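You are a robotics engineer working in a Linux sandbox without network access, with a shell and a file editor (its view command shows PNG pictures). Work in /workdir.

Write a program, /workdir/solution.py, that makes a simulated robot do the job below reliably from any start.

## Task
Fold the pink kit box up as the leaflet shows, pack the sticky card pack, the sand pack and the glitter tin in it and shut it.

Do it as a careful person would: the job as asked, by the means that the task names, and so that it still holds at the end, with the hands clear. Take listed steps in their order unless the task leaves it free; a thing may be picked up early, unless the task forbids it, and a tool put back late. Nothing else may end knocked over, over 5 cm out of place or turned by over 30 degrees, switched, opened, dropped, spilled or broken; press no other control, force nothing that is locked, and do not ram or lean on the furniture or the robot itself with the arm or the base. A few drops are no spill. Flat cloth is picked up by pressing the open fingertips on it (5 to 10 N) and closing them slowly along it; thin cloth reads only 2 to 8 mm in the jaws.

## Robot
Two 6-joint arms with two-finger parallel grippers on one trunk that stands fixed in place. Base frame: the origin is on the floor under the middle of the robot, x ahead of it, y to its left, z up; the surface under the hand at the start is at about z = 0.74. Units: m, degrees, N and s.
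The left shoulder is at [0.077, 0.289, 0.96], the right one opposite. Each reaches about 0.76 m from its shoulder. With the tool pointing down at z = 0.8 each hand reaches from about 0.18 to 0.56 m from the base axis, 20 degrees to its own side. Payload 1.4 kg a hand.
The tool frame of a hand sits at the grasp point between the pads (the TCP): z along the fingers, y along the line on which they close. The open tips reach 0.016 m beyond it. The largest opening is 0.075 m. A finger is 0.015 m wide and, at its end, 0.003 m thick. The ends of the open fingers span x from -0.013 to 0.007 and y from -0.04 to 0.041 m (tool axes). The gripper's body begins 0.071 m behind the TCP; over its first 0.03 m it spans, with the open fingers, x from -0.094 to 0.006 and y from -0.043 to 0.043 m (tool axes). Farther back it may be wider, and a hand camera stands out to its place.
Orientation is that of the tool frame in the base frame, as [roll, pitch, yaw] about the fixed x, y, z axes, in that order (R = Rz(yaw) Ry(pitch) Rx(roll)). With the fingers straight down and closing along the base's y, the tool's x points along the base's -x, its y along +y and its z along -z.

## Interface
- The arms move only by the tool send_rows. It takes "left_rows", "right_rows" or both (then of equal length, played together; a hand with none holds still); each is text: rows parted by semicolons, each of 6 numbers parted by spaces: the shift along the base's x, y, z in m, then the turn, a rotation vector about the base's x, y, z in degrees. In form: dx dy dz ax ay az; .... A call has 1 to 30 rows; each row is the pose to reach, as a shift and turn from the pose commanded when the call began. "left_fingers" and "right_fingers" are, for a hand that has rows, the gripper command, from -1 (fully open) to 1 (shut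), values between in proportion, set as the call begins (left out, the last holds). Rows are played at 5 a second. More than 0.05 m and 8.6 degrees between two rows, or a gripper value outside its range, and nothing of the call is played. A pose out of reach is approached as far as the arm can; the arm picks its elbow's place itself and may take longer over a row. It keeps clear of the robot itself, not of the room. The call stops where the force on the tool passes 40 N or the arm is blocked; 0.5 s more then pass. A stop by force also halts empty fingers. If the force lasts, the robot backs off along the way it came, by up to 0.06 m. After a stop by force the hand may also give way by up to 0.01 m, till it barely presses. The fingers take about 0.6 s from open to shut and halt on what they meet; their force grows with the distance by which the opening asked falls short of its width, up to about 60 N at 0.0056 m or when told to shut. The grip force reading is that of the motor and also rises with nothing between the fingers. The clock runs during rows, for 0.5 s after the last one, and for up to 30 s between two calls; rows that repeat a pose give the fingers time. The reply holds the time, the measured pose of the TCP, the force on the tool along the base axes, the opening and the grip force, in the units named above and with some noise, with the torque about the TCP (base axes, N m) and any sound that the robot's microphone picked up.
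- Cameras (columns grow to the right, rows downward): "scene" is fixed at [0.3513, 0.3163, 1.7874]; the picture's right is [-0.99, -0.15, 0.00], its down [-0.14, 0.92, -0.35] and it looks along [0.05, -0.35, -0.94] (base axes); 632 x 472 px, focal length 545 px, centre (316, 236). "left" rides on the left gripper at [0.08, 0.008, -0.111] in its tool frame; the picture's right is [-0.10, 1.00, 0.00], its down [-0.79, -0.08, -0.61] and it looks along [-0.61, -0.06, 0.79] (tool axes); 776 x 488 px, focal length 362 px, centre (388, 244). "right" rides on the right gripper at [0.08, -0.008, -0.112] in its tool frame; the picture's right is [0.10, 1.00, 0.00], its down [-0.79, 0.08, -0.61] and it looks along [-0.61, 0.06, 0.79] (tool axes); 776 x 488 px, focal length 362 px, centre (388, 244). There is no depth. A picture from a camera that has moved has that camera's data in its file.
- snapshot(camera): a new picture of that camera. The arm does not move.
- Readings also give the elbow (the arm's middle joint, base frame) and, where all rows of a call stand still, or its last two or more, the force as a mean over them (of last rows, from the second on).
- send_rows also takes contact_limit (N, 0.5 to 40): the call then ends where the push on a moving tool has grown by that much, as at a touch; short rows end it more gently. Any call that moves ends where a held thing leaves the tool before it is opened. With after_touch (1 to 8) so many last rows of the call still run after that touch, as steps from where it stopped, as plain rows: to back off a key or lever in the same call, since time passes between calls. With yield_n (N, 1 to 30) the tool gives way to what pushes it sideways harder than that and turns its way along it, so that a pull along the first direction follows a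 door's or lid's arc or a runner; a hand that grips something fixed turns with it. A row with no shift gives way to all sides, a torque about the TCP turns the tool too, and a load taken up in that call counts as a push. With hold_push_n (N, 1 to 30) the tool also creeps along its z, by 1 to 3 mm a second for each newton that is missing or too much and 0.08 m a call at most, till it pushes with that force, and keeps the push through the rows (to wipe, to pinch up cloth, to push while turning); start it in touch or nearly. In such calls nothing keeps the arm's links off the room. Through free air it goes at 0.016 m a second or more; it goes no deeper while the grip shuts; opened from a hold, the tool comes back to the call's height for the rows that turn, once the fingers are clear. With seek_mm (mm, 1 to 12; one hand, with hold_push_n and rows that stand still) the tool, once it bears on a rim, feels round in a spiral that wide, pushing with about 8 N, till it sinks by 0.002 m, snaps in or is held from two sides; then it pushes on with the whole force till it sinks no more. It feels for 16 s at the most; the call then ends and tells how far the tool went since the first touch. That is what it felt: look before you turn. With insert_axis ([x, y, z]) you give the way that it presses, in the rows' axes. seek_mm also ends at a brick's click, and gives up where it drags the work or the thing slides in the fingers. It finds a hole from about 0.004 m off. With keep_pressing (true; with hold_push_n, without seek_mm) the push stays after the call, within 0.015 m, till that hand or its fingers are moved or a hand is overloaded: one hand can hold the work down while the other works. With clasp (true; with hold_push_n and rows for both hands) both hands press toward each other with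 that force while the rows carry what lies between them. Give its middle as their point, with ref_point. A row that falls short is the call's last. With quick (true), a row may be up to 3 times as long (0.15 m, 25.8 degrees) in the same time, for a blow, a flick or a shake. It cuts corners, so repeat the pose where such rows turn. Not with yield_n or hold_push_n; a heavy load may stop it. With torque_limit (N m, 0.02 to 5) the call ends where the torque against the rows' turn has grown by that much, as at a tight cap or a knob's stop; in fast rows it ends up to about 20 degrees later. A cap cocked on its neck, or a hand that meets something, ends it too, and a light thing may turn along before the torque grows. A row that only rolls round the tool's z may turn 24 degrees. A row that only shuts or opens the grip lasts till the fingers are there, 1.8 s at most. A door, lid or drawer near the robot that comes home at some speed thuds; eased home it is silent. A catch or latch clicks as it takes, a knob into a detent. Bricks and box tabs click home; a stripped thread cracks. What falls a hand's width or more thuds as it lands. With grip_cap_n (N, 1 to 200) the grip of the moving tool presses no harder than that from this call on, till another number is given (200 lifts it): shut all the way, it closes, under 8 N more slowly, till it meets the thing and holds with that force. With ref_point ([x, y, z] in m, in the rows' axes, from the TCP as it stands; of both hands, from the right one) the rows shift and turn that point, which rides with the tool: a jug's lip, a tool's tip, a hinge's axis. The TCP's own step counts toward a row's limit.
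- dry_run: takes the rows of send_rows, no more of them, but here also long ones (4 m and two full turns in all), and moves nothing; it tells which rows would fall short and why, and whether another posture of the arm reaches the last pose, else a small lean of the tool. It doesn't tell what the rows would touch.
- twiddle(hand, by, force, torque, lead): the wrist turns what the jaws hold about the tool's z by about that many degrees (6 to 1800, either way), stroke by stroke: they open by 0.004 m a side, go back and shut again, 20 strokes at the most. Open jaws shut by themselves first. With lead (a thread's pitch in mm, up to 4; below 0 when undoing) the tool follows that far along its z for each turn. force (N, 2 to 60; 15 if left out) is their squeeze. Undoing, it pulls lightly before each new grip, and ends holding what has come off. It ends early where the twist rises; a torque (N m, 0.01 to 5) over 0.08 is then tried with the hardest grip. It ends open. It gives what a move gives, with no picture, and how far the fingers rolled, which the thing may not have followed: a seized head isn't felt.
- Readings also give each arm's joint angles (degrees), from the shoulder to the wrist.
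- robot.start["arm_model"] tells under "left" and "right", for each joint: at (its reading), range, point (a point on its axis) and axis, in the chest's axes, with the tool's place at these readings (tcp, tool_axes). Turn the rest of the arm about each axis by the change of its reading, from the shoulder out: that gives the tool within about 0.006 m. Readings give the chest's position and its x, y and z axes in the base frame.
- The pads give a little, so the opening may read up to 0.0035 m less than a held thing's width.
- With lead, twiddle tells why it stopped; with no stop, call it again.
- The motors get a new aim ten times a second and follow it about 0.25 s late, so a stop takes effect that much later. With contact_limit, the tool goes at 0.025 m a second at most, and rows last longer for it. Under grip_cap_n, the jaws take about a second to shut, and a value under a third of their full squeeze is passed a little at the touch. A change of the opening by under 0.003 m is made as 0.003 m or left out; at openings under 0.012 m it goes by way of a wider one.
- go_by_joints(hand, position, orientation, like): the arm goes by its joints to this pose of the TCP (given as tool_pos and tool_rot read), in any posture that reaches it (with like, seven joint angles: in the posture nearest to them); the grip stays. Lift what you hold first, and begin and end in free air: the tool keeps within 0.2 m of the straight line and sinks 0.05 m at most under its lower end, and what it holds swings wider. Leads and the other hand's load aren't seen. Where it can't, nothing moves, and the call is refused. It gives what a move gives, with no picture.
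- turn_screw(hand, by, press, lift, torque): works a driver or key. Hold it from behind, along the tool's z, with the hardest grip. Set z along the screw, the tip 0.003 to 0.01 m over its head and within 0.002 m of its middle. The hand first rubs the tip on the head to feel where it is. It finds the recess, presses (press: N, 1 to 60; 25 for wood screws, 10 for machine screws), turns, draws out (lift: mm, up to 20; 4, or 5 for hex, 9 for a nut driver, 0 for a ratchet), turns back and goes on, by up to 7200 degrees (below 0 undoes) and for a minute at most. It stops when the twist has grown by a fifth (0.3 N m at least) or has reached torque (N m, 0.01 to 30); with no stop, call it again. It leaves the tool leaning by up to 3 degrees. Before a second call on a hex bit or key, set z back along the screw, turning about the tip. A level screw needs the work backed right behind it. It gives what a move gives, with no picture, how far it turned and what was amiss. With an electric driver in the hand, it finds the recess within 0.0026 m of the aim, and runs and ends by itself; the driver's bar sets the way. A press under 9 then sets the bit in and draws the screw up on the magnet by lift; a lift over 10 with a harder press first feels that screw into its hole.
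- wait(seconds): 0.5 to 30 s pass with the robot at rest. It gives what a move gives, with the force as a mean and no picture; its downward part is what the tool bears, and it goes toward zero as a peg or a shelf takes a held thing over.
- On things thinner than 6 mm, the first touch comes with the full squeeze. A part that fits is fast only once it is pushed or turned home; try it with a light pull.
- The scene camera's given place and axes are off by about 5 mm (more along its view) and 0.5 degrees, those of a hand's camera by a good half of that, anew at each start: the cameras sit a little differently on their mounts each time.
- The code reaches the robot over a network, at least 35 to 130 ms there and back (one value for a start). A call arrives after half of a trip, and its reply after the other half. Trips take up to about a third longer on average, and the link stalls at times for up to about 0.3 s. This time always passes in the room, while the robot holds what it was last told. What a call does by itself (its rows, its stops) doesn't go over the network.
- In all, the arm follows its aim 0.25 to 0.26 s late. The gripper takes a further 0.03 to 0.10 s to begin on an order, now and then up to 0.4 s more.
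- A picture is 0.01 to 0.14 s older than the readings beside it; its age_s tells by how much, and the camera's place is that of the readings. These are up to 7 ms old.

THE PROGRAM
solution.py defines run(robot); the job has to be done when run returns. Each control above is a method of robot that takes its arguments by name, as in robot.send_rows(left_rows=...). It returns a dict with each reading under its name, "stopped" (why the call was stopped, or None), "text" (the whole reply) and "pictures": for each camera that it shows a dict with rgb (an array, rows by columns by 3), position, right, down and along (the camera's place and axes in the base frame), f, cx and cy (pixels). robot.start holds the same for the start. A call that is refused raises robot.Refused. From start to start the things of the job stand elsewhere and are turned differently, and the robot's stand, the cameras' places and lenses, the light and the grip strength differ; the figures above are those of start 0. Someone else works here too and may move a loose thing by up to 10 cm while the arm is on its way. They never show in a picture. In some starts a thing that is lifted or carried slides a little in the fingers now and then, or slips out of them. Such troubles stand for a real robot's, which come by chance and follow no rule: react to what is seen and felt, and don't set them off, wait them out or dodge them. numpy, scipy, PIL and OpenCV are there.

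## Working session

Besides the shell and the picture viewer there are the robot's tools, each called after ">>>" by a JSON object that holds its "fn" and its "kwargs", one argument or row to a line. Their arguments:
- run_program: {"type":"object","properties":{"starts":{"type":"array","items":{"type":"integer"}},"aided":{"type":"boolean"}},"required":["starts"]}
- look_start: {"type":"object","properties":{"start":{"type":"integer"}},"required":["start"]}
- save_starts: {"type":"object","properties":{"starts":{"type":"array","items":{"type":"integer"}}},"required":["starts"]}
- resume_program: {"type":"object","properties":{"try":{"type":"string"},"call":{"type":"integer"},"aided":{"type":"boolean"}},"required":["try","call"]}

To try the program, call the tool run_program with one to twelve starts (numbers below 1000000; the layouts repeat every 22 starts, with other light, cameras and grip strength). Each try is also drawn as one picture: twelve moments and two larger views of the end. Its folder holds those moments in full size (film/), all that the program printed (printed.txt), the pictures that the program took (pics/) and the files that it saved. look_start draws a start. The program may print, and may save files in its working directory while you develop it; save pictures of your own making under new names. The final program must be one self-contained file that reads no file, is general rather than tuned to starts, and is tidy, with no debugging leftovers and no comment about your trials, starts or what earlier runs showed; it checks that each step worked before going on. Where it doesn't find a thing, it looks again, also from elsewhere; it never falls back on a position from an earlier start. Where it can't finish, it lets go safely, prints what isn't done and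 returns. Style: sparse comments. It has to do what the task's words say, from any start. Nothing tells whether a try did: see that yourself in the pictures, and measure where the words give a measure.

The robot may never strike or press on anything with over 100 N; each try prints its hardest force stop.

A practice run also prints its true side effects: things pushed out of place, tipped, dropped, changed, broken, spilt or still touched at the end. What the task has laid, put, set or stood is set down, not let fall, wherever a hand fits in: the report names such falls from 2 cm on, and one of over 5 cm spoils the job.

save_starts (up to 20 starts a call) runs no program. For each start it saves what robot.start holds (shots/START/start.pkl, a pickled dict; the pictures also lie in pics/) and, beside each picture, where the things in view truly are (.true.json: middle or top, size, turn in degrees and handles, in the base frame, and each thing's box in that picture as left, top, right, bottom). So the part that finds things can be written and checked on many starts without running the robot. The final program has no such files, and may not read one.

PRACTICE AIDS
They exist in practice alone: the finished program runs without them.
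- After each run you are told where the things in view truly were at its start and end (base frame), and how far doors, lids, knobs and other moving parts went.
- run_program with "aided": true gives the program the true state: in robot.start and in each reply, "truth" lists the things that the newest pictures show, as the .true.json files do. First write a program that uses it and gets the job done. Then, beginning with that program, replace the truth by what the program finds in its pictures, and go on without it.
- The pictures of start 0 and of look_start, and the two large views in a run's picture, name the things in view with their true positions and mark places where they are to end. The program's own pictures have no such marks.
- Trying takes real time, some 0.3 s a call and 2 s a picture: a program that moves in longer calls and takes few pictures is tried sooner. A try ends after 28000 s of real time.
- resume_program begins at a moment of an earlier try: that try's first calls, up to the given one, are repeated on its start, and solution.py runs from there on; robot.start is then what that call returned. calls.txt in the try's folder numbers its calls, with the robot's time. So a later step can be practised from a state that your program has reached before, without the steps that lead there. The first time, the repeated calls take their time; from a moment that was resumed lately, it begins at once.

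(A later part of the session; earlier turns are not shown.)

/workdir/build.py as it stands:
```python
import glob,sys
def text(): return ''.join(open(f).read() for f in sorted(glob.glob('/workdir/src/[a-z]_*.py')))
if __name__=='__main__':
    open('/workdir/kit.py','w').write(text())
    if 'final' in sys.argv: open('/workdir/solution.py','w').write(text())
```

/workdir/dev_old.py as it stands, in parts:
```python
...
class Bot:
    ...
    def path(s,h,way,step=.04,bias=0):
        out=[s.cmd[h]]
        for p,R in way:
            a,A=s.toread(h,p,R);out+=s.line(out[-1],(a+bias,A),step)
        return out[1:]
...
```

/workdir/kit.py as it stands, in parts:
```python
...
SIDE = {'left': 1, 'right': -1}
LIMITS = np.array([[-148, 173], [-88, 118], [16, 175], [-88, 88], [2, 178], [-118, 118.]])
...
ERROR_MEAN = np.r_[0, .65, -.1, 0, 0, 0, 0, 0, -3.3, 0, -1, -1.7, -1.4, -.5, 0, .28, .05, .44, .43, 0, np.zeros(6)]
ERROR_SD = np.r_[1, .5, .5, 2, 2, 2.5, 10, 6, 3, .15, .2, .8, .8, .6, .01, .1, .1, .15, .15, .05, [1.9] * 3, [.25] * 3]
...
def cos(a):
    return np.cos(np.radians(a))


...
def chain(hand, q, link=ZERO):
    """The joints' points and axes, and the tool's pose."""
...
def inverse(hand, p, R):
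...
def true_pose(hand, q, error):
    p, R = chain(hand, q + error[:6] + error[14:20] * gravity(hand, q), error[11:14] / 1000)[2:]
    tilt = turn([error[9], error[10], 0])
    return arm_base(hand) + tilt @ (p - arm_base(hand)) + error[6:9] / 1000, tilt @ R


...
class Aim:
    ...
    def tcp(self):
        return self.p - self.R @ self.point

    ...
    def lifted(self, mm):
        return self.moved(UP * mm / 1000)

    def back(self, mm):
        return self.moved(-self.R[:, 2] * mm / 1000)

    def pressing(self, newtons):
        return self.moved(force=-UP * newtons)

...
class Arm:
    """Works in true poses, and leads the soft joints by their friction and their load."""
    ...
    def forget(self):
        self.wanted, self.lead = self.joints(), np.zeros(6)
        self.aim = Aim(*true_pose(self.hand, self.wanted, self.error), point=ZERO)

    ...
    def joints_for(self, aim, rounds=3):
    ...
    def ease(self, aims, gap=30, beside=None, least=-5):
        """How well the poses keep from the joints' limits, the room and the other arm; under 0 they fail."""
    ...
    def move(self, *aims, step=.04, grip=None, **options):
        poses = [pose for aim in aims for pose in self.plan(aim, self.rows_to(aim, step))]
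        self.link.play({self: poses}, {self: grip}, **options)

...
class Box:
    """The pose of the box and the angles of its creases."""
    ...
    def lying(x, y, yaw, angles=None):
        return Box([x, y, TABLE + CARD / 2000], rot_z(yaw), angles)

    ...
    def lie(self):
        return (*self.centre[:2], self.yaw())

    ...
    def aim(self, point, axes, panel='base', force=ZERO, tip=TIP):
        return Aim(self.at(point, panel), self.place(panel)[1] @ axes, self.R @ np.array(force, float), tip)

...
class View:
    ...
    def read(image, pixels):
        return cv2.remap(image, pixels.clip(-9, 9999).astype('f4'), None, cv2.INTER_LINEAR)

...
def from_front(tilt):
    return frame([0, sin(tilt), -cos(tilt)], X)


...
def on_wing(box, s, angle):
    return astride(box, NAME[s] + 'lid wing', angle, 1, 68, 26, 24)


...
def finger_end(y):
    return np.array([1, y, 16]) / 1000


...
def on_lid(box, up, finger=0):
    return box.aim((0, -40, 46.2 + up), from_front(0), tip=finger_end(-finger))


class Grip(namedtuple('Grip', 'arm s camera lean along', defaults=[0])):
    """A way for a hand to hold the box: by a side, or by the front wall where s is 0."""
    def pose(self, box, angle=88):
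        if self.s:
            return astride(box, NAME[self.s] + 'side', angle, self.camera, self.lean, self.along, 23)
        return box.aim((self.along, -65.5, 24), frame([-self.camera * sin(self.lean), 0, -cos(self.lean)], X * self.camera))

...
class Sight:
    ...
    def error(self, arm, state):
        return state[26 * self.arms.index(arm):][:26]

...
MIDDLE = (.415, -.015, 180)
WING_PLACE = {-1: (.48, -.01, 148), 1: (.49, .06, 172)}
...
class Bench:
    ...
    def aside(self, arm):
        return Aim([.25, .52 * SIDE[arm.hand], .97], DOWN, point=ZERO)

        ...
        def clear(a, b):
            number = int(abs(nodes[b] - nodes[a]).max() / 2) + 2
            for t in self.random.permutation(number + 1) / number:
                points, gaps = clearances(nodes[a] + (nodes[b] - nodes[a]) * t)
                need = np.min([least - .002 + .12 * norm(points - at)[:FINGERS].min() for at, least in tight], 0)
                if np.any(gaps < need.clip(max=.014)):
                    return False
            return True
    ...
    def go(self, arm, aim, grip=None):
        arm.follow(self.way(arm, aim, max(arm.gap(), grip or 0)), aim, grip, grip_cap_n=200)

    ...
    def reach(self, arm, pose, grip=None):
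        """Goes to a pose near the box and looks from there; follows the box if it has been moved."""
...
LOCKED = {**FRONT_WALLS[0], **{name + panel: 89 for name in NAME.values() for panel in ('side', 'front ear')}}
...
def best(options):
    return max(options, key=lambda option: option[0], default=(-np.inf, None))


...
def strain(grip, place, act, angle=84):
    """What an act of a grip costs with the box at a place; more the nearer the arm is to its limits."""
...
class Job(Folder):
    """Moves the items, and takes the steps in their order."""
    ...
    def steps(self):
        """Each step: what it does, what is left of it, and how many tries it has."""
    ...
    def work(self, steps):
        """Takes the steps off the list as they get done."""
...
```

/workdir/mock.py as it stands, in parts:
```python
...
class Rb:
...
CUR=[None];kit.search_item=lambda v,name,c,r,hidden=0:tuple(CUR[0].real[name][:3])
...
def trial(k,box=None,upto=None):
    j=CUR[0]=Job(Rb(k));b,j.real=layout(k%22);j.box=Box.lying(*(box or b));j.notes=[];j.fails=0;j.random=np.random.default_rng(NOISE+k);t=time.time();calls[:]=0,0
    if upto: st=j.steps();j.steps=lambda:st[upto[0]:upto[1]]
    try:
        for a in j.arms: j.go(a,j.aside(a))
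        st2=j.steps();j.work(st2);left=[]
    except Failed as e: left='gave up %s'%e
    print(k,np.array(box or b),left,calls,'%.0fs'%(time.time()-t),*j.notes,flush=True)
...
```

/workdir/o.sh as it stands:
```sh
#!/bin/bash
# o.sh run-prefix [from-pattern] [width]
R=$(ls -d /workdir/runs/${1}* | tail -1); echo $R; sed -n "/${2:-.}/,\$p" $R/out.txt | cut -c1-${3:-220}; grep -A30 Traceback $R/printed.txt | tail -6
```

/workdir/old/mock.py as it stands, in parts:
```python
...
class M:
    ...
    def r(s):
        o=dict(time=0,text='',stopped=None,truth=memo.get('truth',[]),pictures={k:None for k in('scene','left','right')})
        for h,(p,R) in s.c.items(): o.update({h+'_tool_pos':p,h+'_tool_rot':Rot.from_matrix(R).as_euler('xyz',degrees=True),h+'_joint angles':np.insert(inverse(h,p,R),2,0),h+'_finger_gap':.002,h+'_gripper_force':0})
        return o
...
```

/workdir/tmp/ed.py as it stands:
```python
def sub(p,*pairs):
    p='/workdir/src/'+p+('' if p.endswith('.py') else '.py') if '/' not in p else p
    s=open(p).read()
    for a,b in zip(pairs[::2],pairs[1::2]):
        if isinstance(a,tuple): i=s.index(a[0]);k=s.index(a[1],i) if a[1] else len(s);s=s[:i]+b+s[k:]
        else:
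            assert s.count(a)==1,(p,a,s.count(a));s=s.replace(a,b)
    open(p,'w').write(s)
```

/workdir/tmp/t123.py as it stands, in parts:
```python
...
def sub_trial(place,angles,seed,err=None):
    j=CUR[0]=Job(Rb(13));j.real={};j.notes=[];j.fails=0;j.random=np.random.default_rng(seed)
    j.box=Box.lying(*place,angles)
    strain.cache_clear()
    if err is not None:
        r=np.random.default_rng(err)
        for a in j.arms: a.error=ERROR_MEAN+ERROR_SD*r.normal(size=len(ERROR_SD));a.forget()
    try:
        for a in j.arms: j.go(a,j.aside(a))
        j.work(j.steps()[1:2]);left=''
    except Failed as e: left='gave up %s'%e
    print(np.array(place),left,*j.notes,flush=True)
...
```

```bash
cd /workdir; python3 build.py final; ./o.sh 112 '.' 330 | head -50; echo ...; tail -30 runs/112_start123/out.txt | cut -c1-260
```

```text
/workdir/runs/112_start123
#308 look slr 0.98 moved[-23 -28] -0.9 err[4 2] 0   BOX=[430 -47 742 135 0] scp=[380 -454 748 -117 0] sp=[373 384 749 157 0] gt=[486 385 749 86 0] rfe=-12 rbe=-13 ls=38 rs=85
#309 
=== #309 fold_sides  t=440 real=6 [426 -46 135]
TAKE (-1, 1, 27, 0) right (np.float64(0.42608707967080905), np.float64(-0.04590569050772216), np.float64(135.0553299237148)) 35.922295412409696 [(array([  3.3,  73.5,  42.5,  74.4,  33. , -40.6]), np.float64(9.7)), (array([  3.3,  76.2,  42.9,  71.3,  33. , -40.6]), np.float64(10.0)), (array([  6.8,  74.2,  51. ,  59.8,  32.2, -
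#311 look r 0.84 moved[-7 -14] -0.7 err[-3 -12] -1  
UNREACH right [ 517.5 -148.6  780.9] [-17.8  83.2 -52.6] None box (np.float64(0.44092106052105456), np.float64(-0.04042585974635192), np.float64(134.34710569813583)) 36.14559330251764
!!! FAILED  a pose is out of the right hand's reach fold_sides:1728>stroke:1621>take:12>take:1601>move:368>rows_to:354>solve:7>solve:317
#312 let_go:1366 R e[-3 -2 0] F[3 1 -3] g30.0
#313 grip:384>let_go R e[-4 -3 0] F[3 2 -4] g52.2
UNREACH right [ 512.5 -197.1  827.9] [-19.7  82.1 -53.6] None box (np.float64(0.44092106052105456), np.float64(-0.04042585974635192), np.float64(134.34710569813583)) 36.14559330251764
#317 look slr 0.99 moved[5 13] 0.6 err[2 1] -0  
#318 
=== #318 fold_sides  t=452 real=18 [428 -46 135]
TAKE (-1, 1, 27, 0) right (np.float64(0.4276715823189522), np.float64(-0.04588879994207893), np.float64(134.98272194884922)) 36.13556384581167 [(None, -99), (None, -99), (array([  6.8,  74.4,  50.4,  60. ,  32.3, -34.1]), np.float64(16.7)), (None, -99), (None, -99), (array([  6.7,  74.8,  49.7,  60.5,  32.2, -34.4]), np.float64(
UNREACH right [ 505.4 -153.2  805.9] [-18.8  83.  -52.5] None box (np.float64(0.4276715823189522), np.float64(-0.04588879994207893), np.float64(134.98272194884922)) 36.13556384581167
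!!! FAILED  a pose is out of the right hand's reach fold_sides:1728>stroke:1621>take:12>take:1599>reach:1329>go:1289>way:1256>solve:7>solve:317
#321 look slr 0.99 moved[0 0] 0.0 err[3 1] 0  
#322 
=== #322 fold_sides  t=454 real=22 [427 -46 135]
TAKE (1, 1, 0, 0) left (np.float64(0.4272332318193372), np.float64(-0.046016594742850955), np.float64(135.0048493911829)) 36.087413304948996 [(array([36.1, 37.1, 87.6, 51.8, 88.5, 82.5]), np.float64(33.5)), (array([36.2, 39.4, 90. , 47.2, 88.5, 82.5]), np.float64(33.4)), (array([36.3, 43.6, 91.5, 41.4, 88.5, 82.6]), np.float64(3
#324 look l 0.89 moved[-3 -1] -0.2 err[-1 0] -0  
#325 take:1601>stroke L e[5 4 -1] F[2 -5 16] g30.0
#326 take:1602>stroke L e[4 5 0] F[3 -6 16] g30.0
#327 settle:381>take L e[2 5 0] F[3 -6 16] g30.0
#329 grip:384>pinch L e[3 7 -1] F[3 -6 14] g2.2 rs=82
#330 take:1605>stroke L e[-4 4 2] F[2 -5 10] g2.2 BOX=[438 -49 744 134 1] rs=86
#331 carry:1576>stroke L e[2 2 0] F[1 -4 10] g2.2 BOX=[401 -8 750 134 4]
#332 settle:381>carry L e[-1 1 0] F[1 -4 9] g2.2 BOX=[404 -9 750 134 4] rs=84
#334 carry:1579>stroke L e[1 5 3] F[0 -5 6] g2.2 BOX=[402 -9 744 135 1] rs=87
#335 release:1353>stroke L e[0 5 2] F[1 -5 8] g2.2
#336 grip:384>release L e[-1 4 1] F[2 -6 14] g26.3 rs=85
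#337 release:1355>stroke L e[-6 4 0] F[4 -6 13] g26.3
#341 look slr 0.97 moved[1 -1] -0.6 err[3 1] -1  
#342 
=== #342 fold_sides  t=485 real=55 [400 -9 134]
TAKE (-1, 1, 27, 0) right (np.float64(0.40019297927984826), np.float64(-0.009061161111061812), np.float64(134.3922984616958)) 36.43106482657957 [(array([  7.9,  61.4,  65.9,  54.5,  32.2, -30.9]), np.float64(28.1)), (array([  7.9,  64.4,  66.3,  51.1,  32.2, -30.8]), np.float64(28.1)), (array([ 11.6,  64.6,  70.4,  40.8,  31.9, 
#344 look r 0.96 moved[3 -1] 0.3 err[6 0] -0  
#345 take:1601>stroke R e[-1 4 1] F[2 -3 -2] g30.0
#346 take:1602>stroke R e[-1 8 0] F[4 -7 -4] g30.0
#349 grip:384>pinch R e[2 -1 0] F[0 -2 0] g2.2 ls=35
#350 take:1605>stroke R e[7 1 -1] F[-1 -1 -1] g2.2 BOX=[395 -3 742 136 0] ls=86
#351 carry:1576>stroke R e[-2 -1 -1] F[1 1 5] g2.2 BOX=[422 -17 749 179 6] ls=82
#352 settle:381>carry R e[2 1 -3] F[1 0 3] g2.2 BOX=[418 -20 749 -180 5]
#354 carry:1579>stroke R e[5 0 -2] F[-1 0 1] g2.2 BOX=[415 -19 742 -180 0] ls=87
#355 overfold:1608>stroke R e[0 -1 1] F[-2 -1 -5] g3.3 BOX=[418 -16 742 -180 0] lbe=-15 ls=147 lfe=-15
#356 overfold:1609>stroke lbe=-35 ls=150 lfe=-34
#357 overfold:1610>stroke R e[-7 -1 -3] F[5 4 13] g2.2 BOX=[426 -16 742 -180 0] lbe=-15 ls=90 lfe=-14
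#358 release:1353>stroke R e[-3 -1 -1] F[1 0 1] g2.2 BOX=[422 -16 742 -180 0]
#359 grip:384>release R e[1 1 -2] F[0 -1 0] g26.3 ls=86
...
#691 settle:381>transfer R e[1 0 -1] F[0 0 5] g51.4 scp=[440 -2 760 -179 0]
#692 transfer:2210>pack R e[2 1 -2] F[1 1 7] g51.4 scp=[440 -2 752 -179 0]
#693 grip:384>transfer R e[2 0 -2] F[0 1 6] g59.6
#694 transfer:2212>pack R e[-3 -2 -4] F[4 3 15] g59.6
#698 look slr 0.97 moved[-1 1] -0.5 err[2 -1] -0  
#699 
=== #699 pack  t=990 real=773 [411 -18 -179]
#703 spot scp left [439 -3 0 742] err [-1 -1] -1 
#707 look slr 0.97 moved[0 0] 0.3 err[2 0] -0  
#708 
=== #708 pack  t=1001 real=784 [411 -19 -179]
#711 spot sp left [370 387 156 740] err [-3 3] -1 
#714 spot sp left [371 386 156 740] err [-2 2] -1 
#715 grip:384>pick_up L e[-1 0 0] F[1 0 -2] g57.7
#716 pick_up:2164>transfer L e[4 1 1] F[-1 -1 1] g57.7
#719 pick_up:2166>transfer L e[4 0 1] F[-1 0 2] g57.7
#720 grip:384>pick_up L e[2 0 -1] F[-1 1 7] g39.2
#721 grip:384>pinch L e[2 0 -1] F[-1 0 7] g39.2
#722 transfer:2193>pack L e[28 -406 -70] F[-129 351 970] g8.5 q[0 31 112 38 89 -32] miss[-49.1 -24.5  54.4 -29.3   0.4   6.3] sp=[380 384 749 156 0] STOP row 6 (left hand): the held thing left the tool
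!!! FAILED  stopped in row 6 (left hand): the held thing left the tool; the commanded pose is now the measured one pack:2283>transfer:2193>move:369>play:449
#723 let_go:1366 L e[-2 0 1] F[1 0 -4] g0.0
#724 grip:384>let_go L e[-2 0 1] F[1 -1 -5] g21.8
#725 let_go:1368 L e[-7 0 -1] F[2 0 -2] g21.8
#727 anchor:455>rest
#728 anchor:455>rest
#731 look slr 0.98 moved[-1 -1] -0.1 err[2 -1] -0  
#732 
=== #732 pack  t=1030 real=810 [411 -18 -179]
halted
END t=1030 real=810 calls=732 llw=87 lf=69 l=0 lbe=91 bw=24 rlw=88 rfe=90 rbe=91 ls=89 rs=89 iw=100 lfe=90 fw=90 wt=79
```

```bash
cd /workdir; cat > tmp/e1.py <<'E'
import sys; sys.path.insert(0,'/workdir/tmp')
from ed import sub
sub('a_arm','''def inverse(hand, p, R):
    s = SIDE[hand]''','''def inverse(hand, p, R, slack=0):
    """The joint angles for a pose; with slack, the arm stretches towards one that is a little too far."""
    s = SIDE[hand]''',
'''    if abs(c) > 1:
        return None
    bend = np.degrees(np.arccos(c))
''','''    if not -1 <= c <= 1 + slack:
        return None
    bend = np.degrees(np.arccos(min(c, 1)))
''',
'''upper + fore * c)''','''upper + fore * cos(bend))''',
'''            q = inverse(self.hand, p, R)
            if q is None:
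                return None
            at, axes = true_pose(self.hand, q, self.error)
            p, R = p + aim.tcp() - at, aim.R @ axes.T @ R
''','''            q = inverse(self.hand, p, R, .4)
            if q is None:
                return None
            if q[2] < LIMITS[2, 0]:
                p = chain(self.hand, q)[2]
            at, axes = true_pose(self.hand, q, self.error)
            p, R = p + aim.tcp() - at, aim.R @ axes.T @ R
''')
sub('h_pack',"self.fold_sides, self.open_sides, 9)","self.fold_sides, self.open_sides, 14)")
E
python3 tmp/e1.py; python3 build.py
python3 - <<'E'
import re
s=open('/workdir/mock.py').read()
s=s.replace("    if upto: st=","    strain.cache_clear()\n    if NOISE:\n        r=np.random.default_rng(1000*NOISE+k)\n        for a in j.arms: a.error=ERROR_MEAN+ERROR_SD*r.normal(size=len(ERROR_SD));a.forget()\n    if upto: st=")
open('/workdir/mock.py','w').write(s)
E
(NOISE=1 python3 mock.py 'range(0,11)' > tmp/m1.txt 2>&1 &) ; NOISE=1 timeout 570 python3 mock.py 'range(11,22)' > tmp/m2.txt 2>&1; cut -c1-330 tmp/m1.txt tmp/m2.txt
```

```text
0 [  0.51  -0.08 -17.  ] [] [381, 2269] 49s sa:l(0, 0) st:r(180, 0) gl:l(180, 0) lever(l -1 1 25) l-1(43 -5 60)7 l-1(43 -5 60)0 fold_sides 22s l1(43 -6 57)0 l1(43 -5 135)5 l1(42 -2 180)3 l0(42 -2 180)1 l0(48 -1 148)3 l0(49 6 172)3 l0(42 -2 180)3 st:r(0, 12) sa:l(0, 0) gl:l(210, 12)
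1 [  0.42  -0.04 -92.  ] [] [373, 2208] 29s sa:l(0, 24) st:r(180, 0) gl:l(180, 0) lever(l -1 -1 0) r1(34 -9 -60)5 r1(34 -1 -120)4 l-1(42 -2 180)4 l-1(42 -2 180)0 l0(42 -2 180)1 l0(48 -1 148)2 l0(49 6 172)3 l0(42 -2 180)3 st:r(180, 12) sa:l(0, 0) gl:l(180, 24)
2 [  0.46   0.06 -57.  ] [] [393, 2355] 40s sa:l(0, -12) st:r(180, 12) gl:l(0, 0) lever(l -1 -1 0) l-1(34 7 -60)4 fold_sides 18s r1(34 -1 -45)2 r1(34 -1 -135)6 l-1(42 -2 180)3 l-1(42 -2 180)0 l0(42 -2 180)1 l0(48 -1 148)2 l0(49 6 172)3 l0(42 -2 180)3 st:r(180, 12) sa:l(0, 0) l0(42 -2 180)1 gl:l(240, 12)
3 [   0.34   -0.06 -117.  ] [] [397, 2323] 39s st:r(0, 0) gl:l(0, 24) DRAG(37 -6 -117) lever(l -1 -1 0) l-1(33 -9 -90)3 fold_sides 16s r1(33 -13 -75)1 r1(34 -13 -120)3 l-1(42 -2 180)5 l-1(42 -2 180)0 l-1(42 -2 180)1 l0(42 -2 180)0 l0(48 -1 148)2 l0(49 6 172)2 l0(42 -2 180)3 st:r(0, 12) st:l(0, 12) sa:l(0, 0) gl:l(0, 12)
4 [  0.51  -0.07 -25.  ] [] [414, 2441] 52s sa:l(0, 24) st:r(0, 0) gl:l(0, 0) lever(l -1 -1 -12) r-1(34 -5 -60)6 r-1(34 -5 -60)0 fold_sides 24s r1(35 -4 -60)0 r1(33 3 -90)2 l1(42 -2 180)6 l0(42 -2 180)1 l0(48 -1 148)3 l0(49 6 172)3 l0(42 -2 180)3 st:r(0, 12) sa:l(0, 0) l0(42 -2 180)1 gl:l(240, 24) gl:r(30, 0) l0(42 -2 180)1
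5 [  0.47   0.08 131.  ] [] [391, 2316] 26s sa:l(0, 0) st:r(0, 12) gl:l(180, 0) lever(l 1 1 0) l1(34 -1 -135)8 l1(34 -1 -135)0 l-1(42 -2 180)3 l-1(42 -2 180)0 l-1(42 -2 180)1 l0(42 -2 180)1 l0(48 -1 148)2 l0(49 6 172)2 l0(42 -2 180)3 st:r(0, 12) l0(42 -2 180)1 sa:l(0, 0) gl:l(30, 24)
6 [  0.47  -0.12 -41.  ] [] [391, 2352] 46s sa:l(0, -12) st:r(0, 0) gl:l(30, 0) lever(l -1 -1 0) r-1(34 -5 -60)5 r-1(34 -5 -60)0 fold_sides 22s r1(34 -4 -62)0 r1(33 3 -75)2 l1(42 -2 180)7 l0(42 -2 180)1 l0(48 -1 148)3 l0(49 6 172)3 l0(42 -2 180)3 st:r(0, 12) sa:l(180, 0) l0(42 -2 180)1 gl:l(30, 24)
7 [  0.51  -0.12 -10.  ] gave up a pose is out of the left hand's reach [381, 2268] 35s sa:l(0, 0) st:r(180, 0) gl:l(30, 24) DRAG(41 -3 -56) fold_sides 10s lever(r 1 -1 12) r1(40 -3 -58)0 r1(37 -9 -135)7 l-1(40 -5 -165)2 l-1(42 -2 180)1 l-1(42 -2 180)1 l0(42 -2 180)1 l0(48 -1 148)2 l0(49 6 172)3 l0(42 -2 180)3 st:r(180, 12) st:l
  FAIL a pose is out of the left hand's reach press_lid:1989>reach:1332>go:1292>way:1259>solve:320 
  FAIL a pose is out of the left hand's reach press_lid:1989>reach:1332>go:1292>way:1259>solve:320 
  FAIL a pose is out of the left hand's reach press_lid:1989>reach:1332>go:1292>way:1259>solve:320
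11 [ 0.4  -0.17 69.  ] [] [379, 2271] 34s sa:l(0, 12) st:r(0, 0) gl:l(0, 0) DRAG(46 -12 69) lever(r -1 1 0) l1(43 -5 60)3 l1(43 -5 120)4 r-1(42 -2 180)4 r-1(42 -2 180)0 l0(42 -2 180)1 l0(48 -1 148)3 l0(49 6 172)3 l0(42 -2 180)3 st:r(0, 12) sa:l(0, 0) gl:l(270, 24)
12 [   0.45   -0.12 -113.  ] [] [393, 2352] 32s sa:l(0, 0) st:r(180, 0) gl:l(90, -12) lever(r 1 -1 0) r1(33 -13 -75)6 r1(34 -13 -120)3 l-1(42 -2 180)4 l-1(42 -2 180)0 l0(42 -2 180)1 l0(48 -1 148)2 l0(49 6 172)3 l0(42 -2 180)3 st:r(180, 12) l0(42 -2 180)1 sa:l(0, 0) l0(42 -2 180)1 gl:l(90, 24)
13 [ 0.4  -0.12 29.  ] [] [379, 2255] 35s sa:l(0, 12) st:r(0, 0) gl:l(0, 0) DRAG(44 -6 60) lever(r -1 1 0) l1(44 -5 61)0 l1(43 -5 120)4 r-1(42 -2 180)4 r-1(42 -2 180)0 l0(41 -2 179)0 l0(48 -1 148)3 l0(49 6 172)3 l0(42 -2 180)3 st:r(0, 12) sa:l(0, 0) gl:l(30, 24)
14 [   0.48    0.01 -132.  ] [] [368, 2197] 18s sa:l(0, 0) st:r(0, 0) lever(r 1 -1 0) r1(40 -1 135)9 r1(40 -1 135)0 r-1(40 -1 134)0 r-1(42 -2 180)3 l-1(42 -2 180)1 l0(42 -2 180)1 l0(48 -1 148)3 l0(49 6 172)3 l0(42 -2 180)3 st:r(0, 12) sa:l(0, 0) gl:l(0, 24)
15 [ 0.5   0.07 99.  ] [] [381, 2249] 27s st:r(0, 12) gl:l(0, 0) lever(l 1 1 0) l1(43 7 90)3 l1(43 7 90)0 r-1(42 -2 180)6 r-1(42 -2 180)0 l-1(42 -2 180)1 l0(42 -2 180)1 l0(48 -1 148)2 l0(49 6 172)3 l0(42 -2 180)3 st:r(0, 12) sa:l(180, 0) gl:l(150, 0) gl:r(180, 12)
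16 [  0.35   0.   -87.  ] gave up a pose is out of the left hand's reach [358, 2151] 27s sa:l(0, -12) st:r(180, -12) gl:l(0, 0) lever(l -1 -1 0) r1(33 -13 -75)4 r1(37 -12 -135)4 l-1(42 -2 180)4 l-1(42 -2 180)0 l0(42 -2 180)1 l0(48 -1 148)2 l0(49 6 172)2 l0(42 -2 180)3 st:r(180, 12) sa:l(0, 0) l0(42 -2 180)1 gl:l(240, 24) 
  FAIL a pose is out of the left hand's reach press_lid:1989>reach:1332>go:1292>way:1259>solve:320 
  FAIL a pose is out of the left hand's reach press_lid:1989>reach:1332>go:1292>way:1259>solve:320 
  FAIL a pose is out of the left hand's reach press_lid:1989>reach:1332>go:1292>way:1259>solve:320
17 [  0.48  -0.17 -11.  ] [] [399, 2442] 58s sa:l(0, 0) gl:l(120, 0) DRAG(43 -9 -42) fold_sides 10s lever(l -1 -1 0) l-1(42 -5 60)8 l-1(42 -5 60)0 fold_sides 24s l1(42 -5 60)0 l1(43 -5 135)5 l1(42 -2 180)3 l0(41 -1 179)0 l0(48 -1 148)3 l0(49 6 172)3 l0(42 -2 180)3 st:r(0, 12) st:l(0, 12) l0(42 -2 180)1 sa:l(180, 0) gl:l(150, 24)
18 [  0.36  -0.02 -93.  ] [] [383, 2269] 24s sa:l(180, 0) st:r(0, 0) gl:l(90, 36) lever(r 1 -1 0) r1(34 -9 -60)3 r1(34 -1 -120)4 l-1(42 -2 180)4 l-1(42 -2 180)0 l-1(42 -2 180)1 l0(42 -2 180)1 l0(48 -1 148)3 l0(49 6 172)3 l0(42 -2 180)3 st:r(180, 12) sa:l(180, 0) gl:l(60, 24)
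19 [  0.38  -0.   -74.  ] [] [381, 2293] 27s sa:l(0, 0) st:r(0, 0) gl:l(60, 0) lever(l -1 -1 0) r1(34 -1 -45)4 r1(34 -1 -120)5 l-1(42 -2 180)4 l-1(42 -2 180)0 l0(42 -2 -180)0 l0(48 -1 148)2 l0(49 6 172)2 l0(42 -2 180)3 st:r(0, 0) sa:l(0, 0) gl:l(240, 24) l0(42 -2 180)1
20 [  0.42  -0.01 107.  ] [] [387, 2322] 35s sa:l(0, 0) st:r(180, 0) gl:l(120, 0) DRAG(44 -5 107) lever(l 1 1 0) r-1(43 -13 120)3 r-1(43 -13 120)0 r1(43 -14 119)0 r1(42 -2 180)4 l-1(42 -2 180)1 l0(42 -2 180)1 l0(48 -1 148)3 l0(49 6 172)3 l0(42 -2 180)3 st:r(180, 12) sa:l(0, 0) gl:l(120, 24)
21 [  0.31  -0.12 -78.  ] [] [389, 2309] 26s sa:l(180, 0) st:r(180, 0) gl:l(180, 0) DRAG(36 -10 -78) lever(r 1 -1 0) r1(34 -9 -60)2 r1(34 -5 -120)4 l-1(42 -2 180)4 l-1(42 -2 180)0 l0(42 -2 180)1 l0(48 -1 148)3 l0(49 6 172)2 l0(42 -2 180)3 st:r(180, 12) sa:l(180, 0) l0(42 -2 180)1 gl:l(60, 24)
```

```bash
cd /workdir; cut -c1-200 tmp/m1.txt | tail -8; cat > tmp/margins.py <<'E'
import sys; sys.path.insert(0,'/workdir')
from mock import *
import collections
M=collections.defaultdict(list);cur={}
def solve(s,aim,f=Arm.solve):
    q=s.joints_for(aim,2)
    fr=sys._getframe(1);names=[]
    while fr:
        if fr.f_code.co_filename.endswith('kit.py') and fr.f_code.co_name not in('plan','rows_to','move','way','go','reach','together','<listcomp>','<genexpr>','work','attempt','<lambda>'): names.append('%s:%d'%(fr.f_code.co_name,fr.f_lineno))
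        fr=fr.f_back
    key=(s.hand[0],'<'.join(names[:2]))
    if q is None: m=(-9,'far')
    else:
        lo=q-LIMITS[:,0];hi=LIMITS[:,1]-q;lo[2]=((q[2]-14)**2-4)/40
        m=min((lo.min(),'lo%d'%lo.argmin()),(hi.min(),'hi%d'%hi.argmin()))
    cur[key]=min(cur.get(key,(999,'')),m)
    if q is None: return s.wanted
    return q
Arm.solve=solve
A={'left side':85,'right side':85}
N=int(sys.argv[1])
for k in range(N):
    j=CUR[0]=Job(Rb(0));j.notes=[];j.fails=0;r=j.random=np.random.default_rng(k);strain.cache_clear();cur.clear()
    j.real={};j.box=Box.lying(MIDDLE[0]+r.normal()*.007,MIDDLE[1]+r.normal()*.007,180+r.normal()*2,A)
    for a in j.arms: a.error=ERROR_MEAN+ERROR_SD*r.normal(size=len(ERROR_SD));a.forget()
    try:
        for a in j.arms: j.go(a,j.aside(a))
        st=j.steps();j.work(st[2:8]+st[9:])
    except Failed as e: print(k,'gave up',e,*j.notes)
    for key,m in cur.items(): M[key].append(m)
for key,v in sorted(M.items(),key=lambda kv:min(kv[1])):
    x=np.sort([m[0] for m in v])
    if x[0]<9: print(key,len(x),'min %.1f %s  10%% %.1f med %.1f'%(*min(v),x[len(x)//10],np.median(x)))
E
NOISE=1 timeout 570 python3 tmp/margins.py 50
```

```text
4 [  0.51  -0.07 -25.  ] [] [414, 2441] 52s sa:l(0, 24) st:r(0, 0) gl:l(0, 0) lever(l -1 -1 -12) r-1(34 -5 -60)6 r-1(34 -5 -60)0 fold_sides 24s r1(35 -4 -60)0 r1(33 3 -90)2 l1(42 -2 180)6 l0(42 -2 180
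5 [  0.47   0.08 131.  ] [] [391, 2316] 26s sa:l(0, 0) st:r(0, 12) gl:l(180, 0) lever(l 1 1 0) l1(34 -1 -135)8 l1(34 -1 -135)0 l-1(42 -2 180)3 l-1(42 -2 180)0 l-1(42 -2 180)1 l0(42 -2 180)1 l0(48 -1 1
6 [  0.47  -0.12 -41.  ] [] [391, 2352] 46s sa:l(0, -12) st:r(0, 0) gl:l(30, 0) lever(l -1 -1 0) r-1(34 -5 -60)5 r-1(34 -5 -60)0 fold_sides 22s r1(34 -4 -62)0 r1(33 3 -75)2 l1(42 -2 180)7 l0(42 -2 180
7 [  0.51  -0.12 -10.  ] gave up a pose is out of the left hand's reach [381, 2268] 35s sa:l(0, 0) st:r(180, 0) gl:l(30, 24) DRAG(41 -3 -56) fold_sides 10s lever(r 1 -1 12) r1(40 -3 -58)0 r1(37 -9 -13
  FAIL a pose is out of the left hand's reach press_lid:1989>reach:1332>go:1292>way:1259>solve:320 
  FAIL a pose is out of the left hand's reach press_lid:1989>reach:1332>go:1292>way:1259>solve:320 
  FAIL a pose is out of the left hand's reach press_lid:1989>reach:1332>go:1292>way:1259>solve:320
8 [  0.43   0.01 -87.  ] [] [394, 2378] 29s sa:l(0, 24) st:r(180, 36) gl:l(30, 0) lever(l -1 -1 0) r1(34 -9 -60)6 r1(34 -5 -120)4 l-1(42 -2 180)4 l-1(42 -2 180)0 l0(42 -2 -179)0 l0(48 -1 148)3 l0(49 6
('r', 'bend:1883<fold_wings:1902') 50 min 5.3 lo5  10% 9.0 med 12.3
('r', 'bend:1884<fold_wings:1902') 50 min 6.4 lo5  10% 10.0 med 13.1
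('r', 'bend:1885<fold_wings:1902') 50 min 7.5 lo5  10% 11.1 med 14.3
('l', '') 50 min 8.3 hi3  10% 11.0 med 13.0
```

```bash
cd /workdir; cat > tmp/m3.py <<'E'
import sys; sys.path.insert(0,'/workdir')
from mock import *
def solve(s,aim,f=Arm.solve):
    try: return f(s,aim)
    except Failed: print('UNREACH',s.hand,aim.tcp(),aim.R[:,2],aim.R[:,0],s.joints_for(aim,2),CUR[0].box.lie(),s.error[:11]);raise
Arm.solve=solve
trial(int(sys.argv[1]))
E
NOISE=1 python3 tmp/m3.py 16 | cut -c1-400 | head -3 & NOISE=1 python3 tmp/m3.py 7 | cut -c1-400 | head -3; wait; tail -2 tmp/m1.txt | cut -c1-200
```

```text
UNREACH left [0.43 0.01 0.86] [ 0.  0. -1.] [-1.    0.05  0.  ] None (np.float64(0.42727912246171984), np.float64(-0.025068375820656845), np.float64(176.98669297462845)) [-1.07  1.12  0.42  2.1   0.77 -2.15 -7.22 10.55 -1.61 -0.12 -1.29]
UNREACH left [0.43 0.01 0.86] [ 0.  0. -1.] [-1.    0.05  0.  ] None (np.float64(0.42727912246171984), np.float64(-0.025068375820656845), np.float64(176.98669297462845)) [-1.07  1.12  0.42  2.1   0.77 -2.15 -7.22 10.55 -1.61 -0.12 -1.29]
UNREACH left [0.43 0.01 0.86] [ 0.  0. -1.] [-1.    0.05  0.  ] None (np.float64(0.42727912246171984), np.float64(-0.025068375820656845), np.float64(176.98669297462845)) [-1.07  1.12  0.42  2.1   0.77 -2.15 -7.22 10.55 -1.61 -0.12 -1.29]
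UNREACH left [0.43 0.02 0.86] [ 0.  0. -1.] [-1.    0.04  0.  ] None (np.float64(0.4278523473512499), np.float64(-0.021271235436931508), np.float64(177.54749476996088)) [ -1.07   0.01  -0.04   1.62   1.06   0.63 -12.94   8.25  -9.22  -0.1   -1.12]
UNREACH left [0.43 0.02 0.86] [ 0.  0. -1.] [-1.    0.04  0.  ] None (np.float64(0.4278523473512499), np.float64(-0.021271235436931508), np.float64(177.54749476996088)) [ -1.07   0.01  -0.04   1.62   1.06   0.63 -12.94   8.25  -9.22  -0.1   -1.12]
UNREACH left [0.43 0.02 0.86] [ 0.  0. -1.] [-1.    0.04  0.  ] None (np.float64(0.4278523473512499), np.float64(-0.021271235436931508), np.float64(177.54749476996088)) [ -1.07   0.01  -0.04   1.62   1.06   0.63 -12.94   8.25  -9.22  -0.1   -1.12]
9 [  0.41   0.01 -61.  ] [] [396, 2383] 33s sa:l(0, 0) st:r(0, 0) gl:l(120, 0) lever(l -1 -1 0) r1(34 -1 -60)3 r1(37 3 -135)5 l-1(42 -2 180)3 l-1(42 -2 180)0 l0(42 -2 180)1 l0(48 -1 148)2 l0(49 6 172)
10 [ 0.4  -0.05 69.  ] [] [399, 2338] 30s sa:l(180, 0) st:r(0, 0) gl:l(0, 36) DRAG(46 -4 69) lever(r -1 1 0) l1(43 -5 60)2 l1(43 -5 120)4 fold_sides 8s r-1(42 -2 180)5 r-1(42 -2 180)0 l-1(42 -2 180)1 
```

```bash
cd /workdir; sed -i 's/if x\[0\]<9:/if x[0]<float(sys.argv[2]):/' tmp/margins.py; sed -i 's/range(N)/range(100,100+N)/' tmp/margins.py; NOISE=1 timeout 570 python3 tmp/margins.py 80 17
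```

```text
140 gave up the box doesn't get to its place l0(42 -2 180)1 DRAG(45 -2 178) DRAG(42 -2 178) DRAG(45 -2 178) DRAG(42 -2 178) DRAG(45 -2 178) DRAG(42 -2 178) 
  FAIL the box doesn't get to its place fold_wings:1901>hold_at:1645>bring:1641 fold_wings 14s DRAG(45 -2 178) DRAG(42 -2 178) DRAG(45 -2 178) DRAG(42 -2 178) DRAG(45 -2 178) DRAG(42 -2 178) 
  FAIL the box doesn't get to its place fold_wings:1901>hold_at:1645>bring:1641 DRAG(45 -2 178) DRAG(42 -2 178) DRAG(45 -2 178) DRAG(42 -2 178) DRAG(45 -2 178) DRAG(42 -2 178) 
  FAIL the box doesn't get to its place fold_wings:1901>hold_at:1645>bring:1641
('l', 'press_lid:1989') 79 min 1.8 hi3  10% 9.6 med 15.8
('l', 'press_lid:1993') 79 min 3.7 lo2  10% 10.8 med 16.8
('r', 'bend:1883<fold_wings:1902') 79 min 4.8 lo5  10% 8.7 med 11.8
('r', 'bend:1884<fold_wings:1902') 79 min 5.7 lo5  10% 9.7 med 12.7
('r', 'bend:1885<fold_wings:1902') 79 min 6.7 lo5  10% 10.9 med 13.7
('r', 'take:1602<fold_ear:1746') 80 min 7.4 lo2  10% 28.4 med 34.6
('l', 'press_lid:1990') 79 min 7.5 lo2  10% 13.5 med 22.3
('r', '') 80 min 8.3 hi3  10% 10.4 med 13.4
('l', '') 80 min 8.7 hi3  10% 10.4 med 12.7
('l', 'carry:1579<stroke:1631') 80 min 9.6 lo2  10% 22.5 med 34.4
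('l', 'take:1602<stroke:1624') 80 min 9.6 lo2  10% 22.8 med 26.7
('l', 'take:1605<stroke:1624') 80 min 10.5 lo2  10% 27.9 med 32.9
('l', 'take:1608<stroke:1624') 80 min 10.5 lo2  10% 27.9 med 36.1
('l', 'carry:1582<stroke:1631') 80 min 11.1 lo2  10% 29.1 med 39.3
('l', 'hold_at:1646<fold_wings:1901') 79 min 11.1 lo2  10% 29.0 med 41.0
('l', 'release:1356<fold_wings:1904') 79 min 11.1 lo2  10% 29.0 med 41.0
('l', 'take:1602<fold_ear:1746') 80 min 11.8 lo2  10% 29.8 med 34.5
('r', 'bend:1888<fold_wings:1902') 79 min 12.8 hi3  10% 16.6 med 19.0
('r', 'bend:1890<fold_wings:1902') 79 min 12.8 hi3  10% 19.6 med 22.7
('l', 'shut:1974') 79 min 13.1 hi3  10% 15.3 med 19.6
('l', 'press_home:1980<press_lid:1992') 79 min 13.2 hi3  10% 18.0 med 23.6
('r', 'take:1604<fold_ear:1746') 80 min 13.3 lo2  10% 33.0 med 38.5
('r', 'take:1605<fold_ear:1746') 80 min 14.3 lo2  10% 35.0 med 39.8
('l', 'release:1358<fold_wings:1904') 79 min 15.4 lo2  10% 31.9 med 36.9
('l', 'take:1604<stroke:1624') 80 min 16.2 lo2  10% 27.8 med 31.5
('l', 'release:1358<roll_in:1808') 80 min 16.6 hi3  10% 20.7 med 24.5
```

```bash
cd /workdir; cat > tmp/m4.py <<'E'
import sys; sys.path.insert(0,'/workdir')
from mock import *
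A={'left side':89,'right side':89,**LOCKED,'back wall':28}
j=Job(Rb(0))
res=[]
for k in [140]+list(range(1000,1300)):
    r=np.random.default_rng(k);r.normal(size=3)
    for a in j.arms: a.error=ERROR_MEAN+ERROR_SD*r.normal(size=len(ERROR_SD))
    row=[]
    for s in(-1,1):
      for dx in (0,-.015,-.03):
        box=Box.lying(*np.add(WING_PLACE[s],[dx,0,0]),A);g=Grip(j.left,0,1,16)
        row+=[j.left.ease([g.pose(box).lifted(10),g.pose(box).back(50)]),j.right.ease([on_wing(box,s,20).back(50)]+[on_wing(box,s,a) for a in(20,60,88,120,156)],18)]
    res.append(row)
    if k==140: print(j.left.error[:14],np.array(row))
res=np.array(res)
print(np.percentile(res[1:],[0,1,5,50],axis=0))
E
python3 tmp/m4.py; grep -h '^left \[\|^right \[' runs/*/out.txt | sort -u | awk '{print}' | python3 -c "
import sys,re,numpy as np
np.set_printoptions(precision=1,suppress=True,linewidth=200)
R=[[float(x) for x in re.findall(r'-?\d+\.?\d*',l)][:14] for l in sys.stdin]
R=np.array([r for r in R if len(r)==14]);print(len(R),R.mean(0),R.std(0),abs(R).max(0),sep='\n')"
```

```text
[  2.47  -0.18   0.12  -1.71  -2.78  -2.11 -27.86   7.16  -1.81  -0.05  -1.1   -0.38  -2.69  -0.03] [-0.71  8.66  8.74  1.2  18.24 -1.27 33.6  -3.81 40.11 -4.33 42.56 -4.57]
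[[  4.18  -2.55  13.89  -2.97  23.61  -3.02  37.4   -6.1   39.89  -8.07  38.93 -10.99]
 [  7.93  -2.16  17.56  -2.58  27.2   -2.61  38.36  -5.62  40.74  -7.36  40.15  -8.9 ]
 [ 10.17  -0.35  19.94  -1.69  29.69  -1.8   40.38  -4.6   42.7   -5.58  41.37  -7.62]
 [ 20.52   3.68  30.19   1.32  39.15   0.97  44.46  -1.7   46.36  -2.47  46.06  -4.09]]
148
[ 0.   0.6 -0.1  0.5 -0.1  0.1  0.8 -0.2 -2.  -0.  -0.9 -1.6 -1.5 -0.6]
[0.4 0.2 0.3 2.4 1.3 2.2 8.6 2.6 1.7 0.1 0.2 0.4 0.4 0.2]
[ 1.   1.1  1.   5.7  3.2  4.9 23.8  7.3  6.1  0.4  1.3  2.7  2.4  1. ]
```

```bash
cd /workdir; cat > tmp/e2.py <<'E'
import sys; sys.path.insert(0,'/workdir/tmp')
from ed import sub
sub('d_poses','''def on_lid(box, up, finger=0):
    return box.aim((0, -40, 46.2 + up), from_front(0), tip=finger_end(-finger))
''','''def on_lid(box, up, tilt=0, finger=0):
    return box.aim((0, -40, 46.2 + up), from_front(tilt), tip=finger_end(-finger))
''')
sub('g_fold','''        arm.move(on_lid(self.box, 14, 22).pressing(3), step=.005)
        self.press_home(22)
''','''        arm.move(on_lid(self.box, 14, finger=22).pressing(3), step=.005)
        self.press_home(arm, on_lid(self.box, 0, finger=22))
''','''        arm.move(on_lid(self.box, 50, 22), step=.015)

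    def press_home(self, finger):
        """The left hand presses the lid till it lies level with the walls."""
        arm, level = self.left, on_lid(self.box, 0, finger)
''','''        arm.move(on_lid(self.box, 20, finger=22), on_lid(self.box, 50, 15, 22), step=.015)

    def press_home(self, arm, level):
        """Presses the lid till it lies level with the walls."""
''','''        self.reach(self.left, lambda: on_lid(self.box, 55), 0)
        self.left.move(on_lid(self.box, 20))
        for up in (20, 50):
            self.press_home(0)
            self.left.move(on_lid(self.box, up), step=.015)
''','''        _, (arm, tilt) = best((min(arm.ease([on_lid(self.box, 55, tilt)]), 10) - abs(tilt) / 5, (arm, tilt))
                              for arm, tilt in product(self.arms, (0, 12, 24, -12, -24)) if tilt * SIDE[arm.hand] >= (arm is self.right))
        self.reach(arm, lambda: on_lid(self.box, 55, tilt), 0)
        arm.move(on_lid(self.box, 20, tilt))
        for up in (20, 50):
            self.press_home(arm, on_lid(self.box, 0, tilt))
            arm.move(on_lid(self.box, up, tilt), step=.015)
''')
sub('g_fold','''        _, (arm, tilt) = best((min(arm.ease([on_lid(self.box, 55, tilt)]), 10) - abs(tilt) / 5, (arm, tilt))
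                              for arm, tilt in product(self.arms, (0, 12, 24, -12, -24)) if tilt * SIDE[arm.hand] >= (arm is self.right))
''','''        ways = [(self.left, 0), (self.left, 12), (self.left, 24), (self.right, -24)]
        _, (arm, tilt) = best((min(arm.ease([on_lid(self.box, 55, tilt)]), 10) - abs(tilt) / 5, (arm, tilt)) for arm, tilt in ways)
''')
E
python3 tmp/e2.py; python3 build.py; (NOISE=2 python3 mock.py 'range(0,11)' > tmp/m1.txt 2>&1 &) ; NOISE=1 python3 mock.py '[7,16]' | cut -c1-80;  NOISE=2 timeout 480 python3 mock.py 'range(11,22)' > tmp/m2.txt 2>&1; grep -c . tmp/m1.txt tmp/m2.txt;  grep -h 'FAIL\|gave\|Error' tmp/m1.txt tmp/m2.txt | cut -c1-330
```

```text
7 [  0.51  -0.12 -10.  ] [] [406, 2366] 34s sa:l(0, 0) st:r(180, 0) gl:l(30, 24)
16 [  0.35   0.   -87.  ] [] [383, 2248] 26s sa:l(0, -12) st:r(180, -12) gl:l(0,
tmp/m1.txt:9
tmp/m2.txt:11
```

```bash
cd /workdir; sleep 60; grep -h 'FAIL\|gave\|Error' tmp/m1.txt; grep -c . tmp/m1.txt; python3 build.py final; cp solution.py old/solution_113.py; python3 -c "import solution"; awk 'length>135' solution.py
```

```text
11
            for team in [list(zip(self.arms, spots))] if spin else [[(arm, (0, 0, 1.2))] for arm in self.arms] * bool(norm(shift) > .04):
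            self.link.together((arm, backer), [(aim if push else aim.pressing(3), backed.moved(force=box.R[:, 1] * -max(push, 1)))], .006)
```

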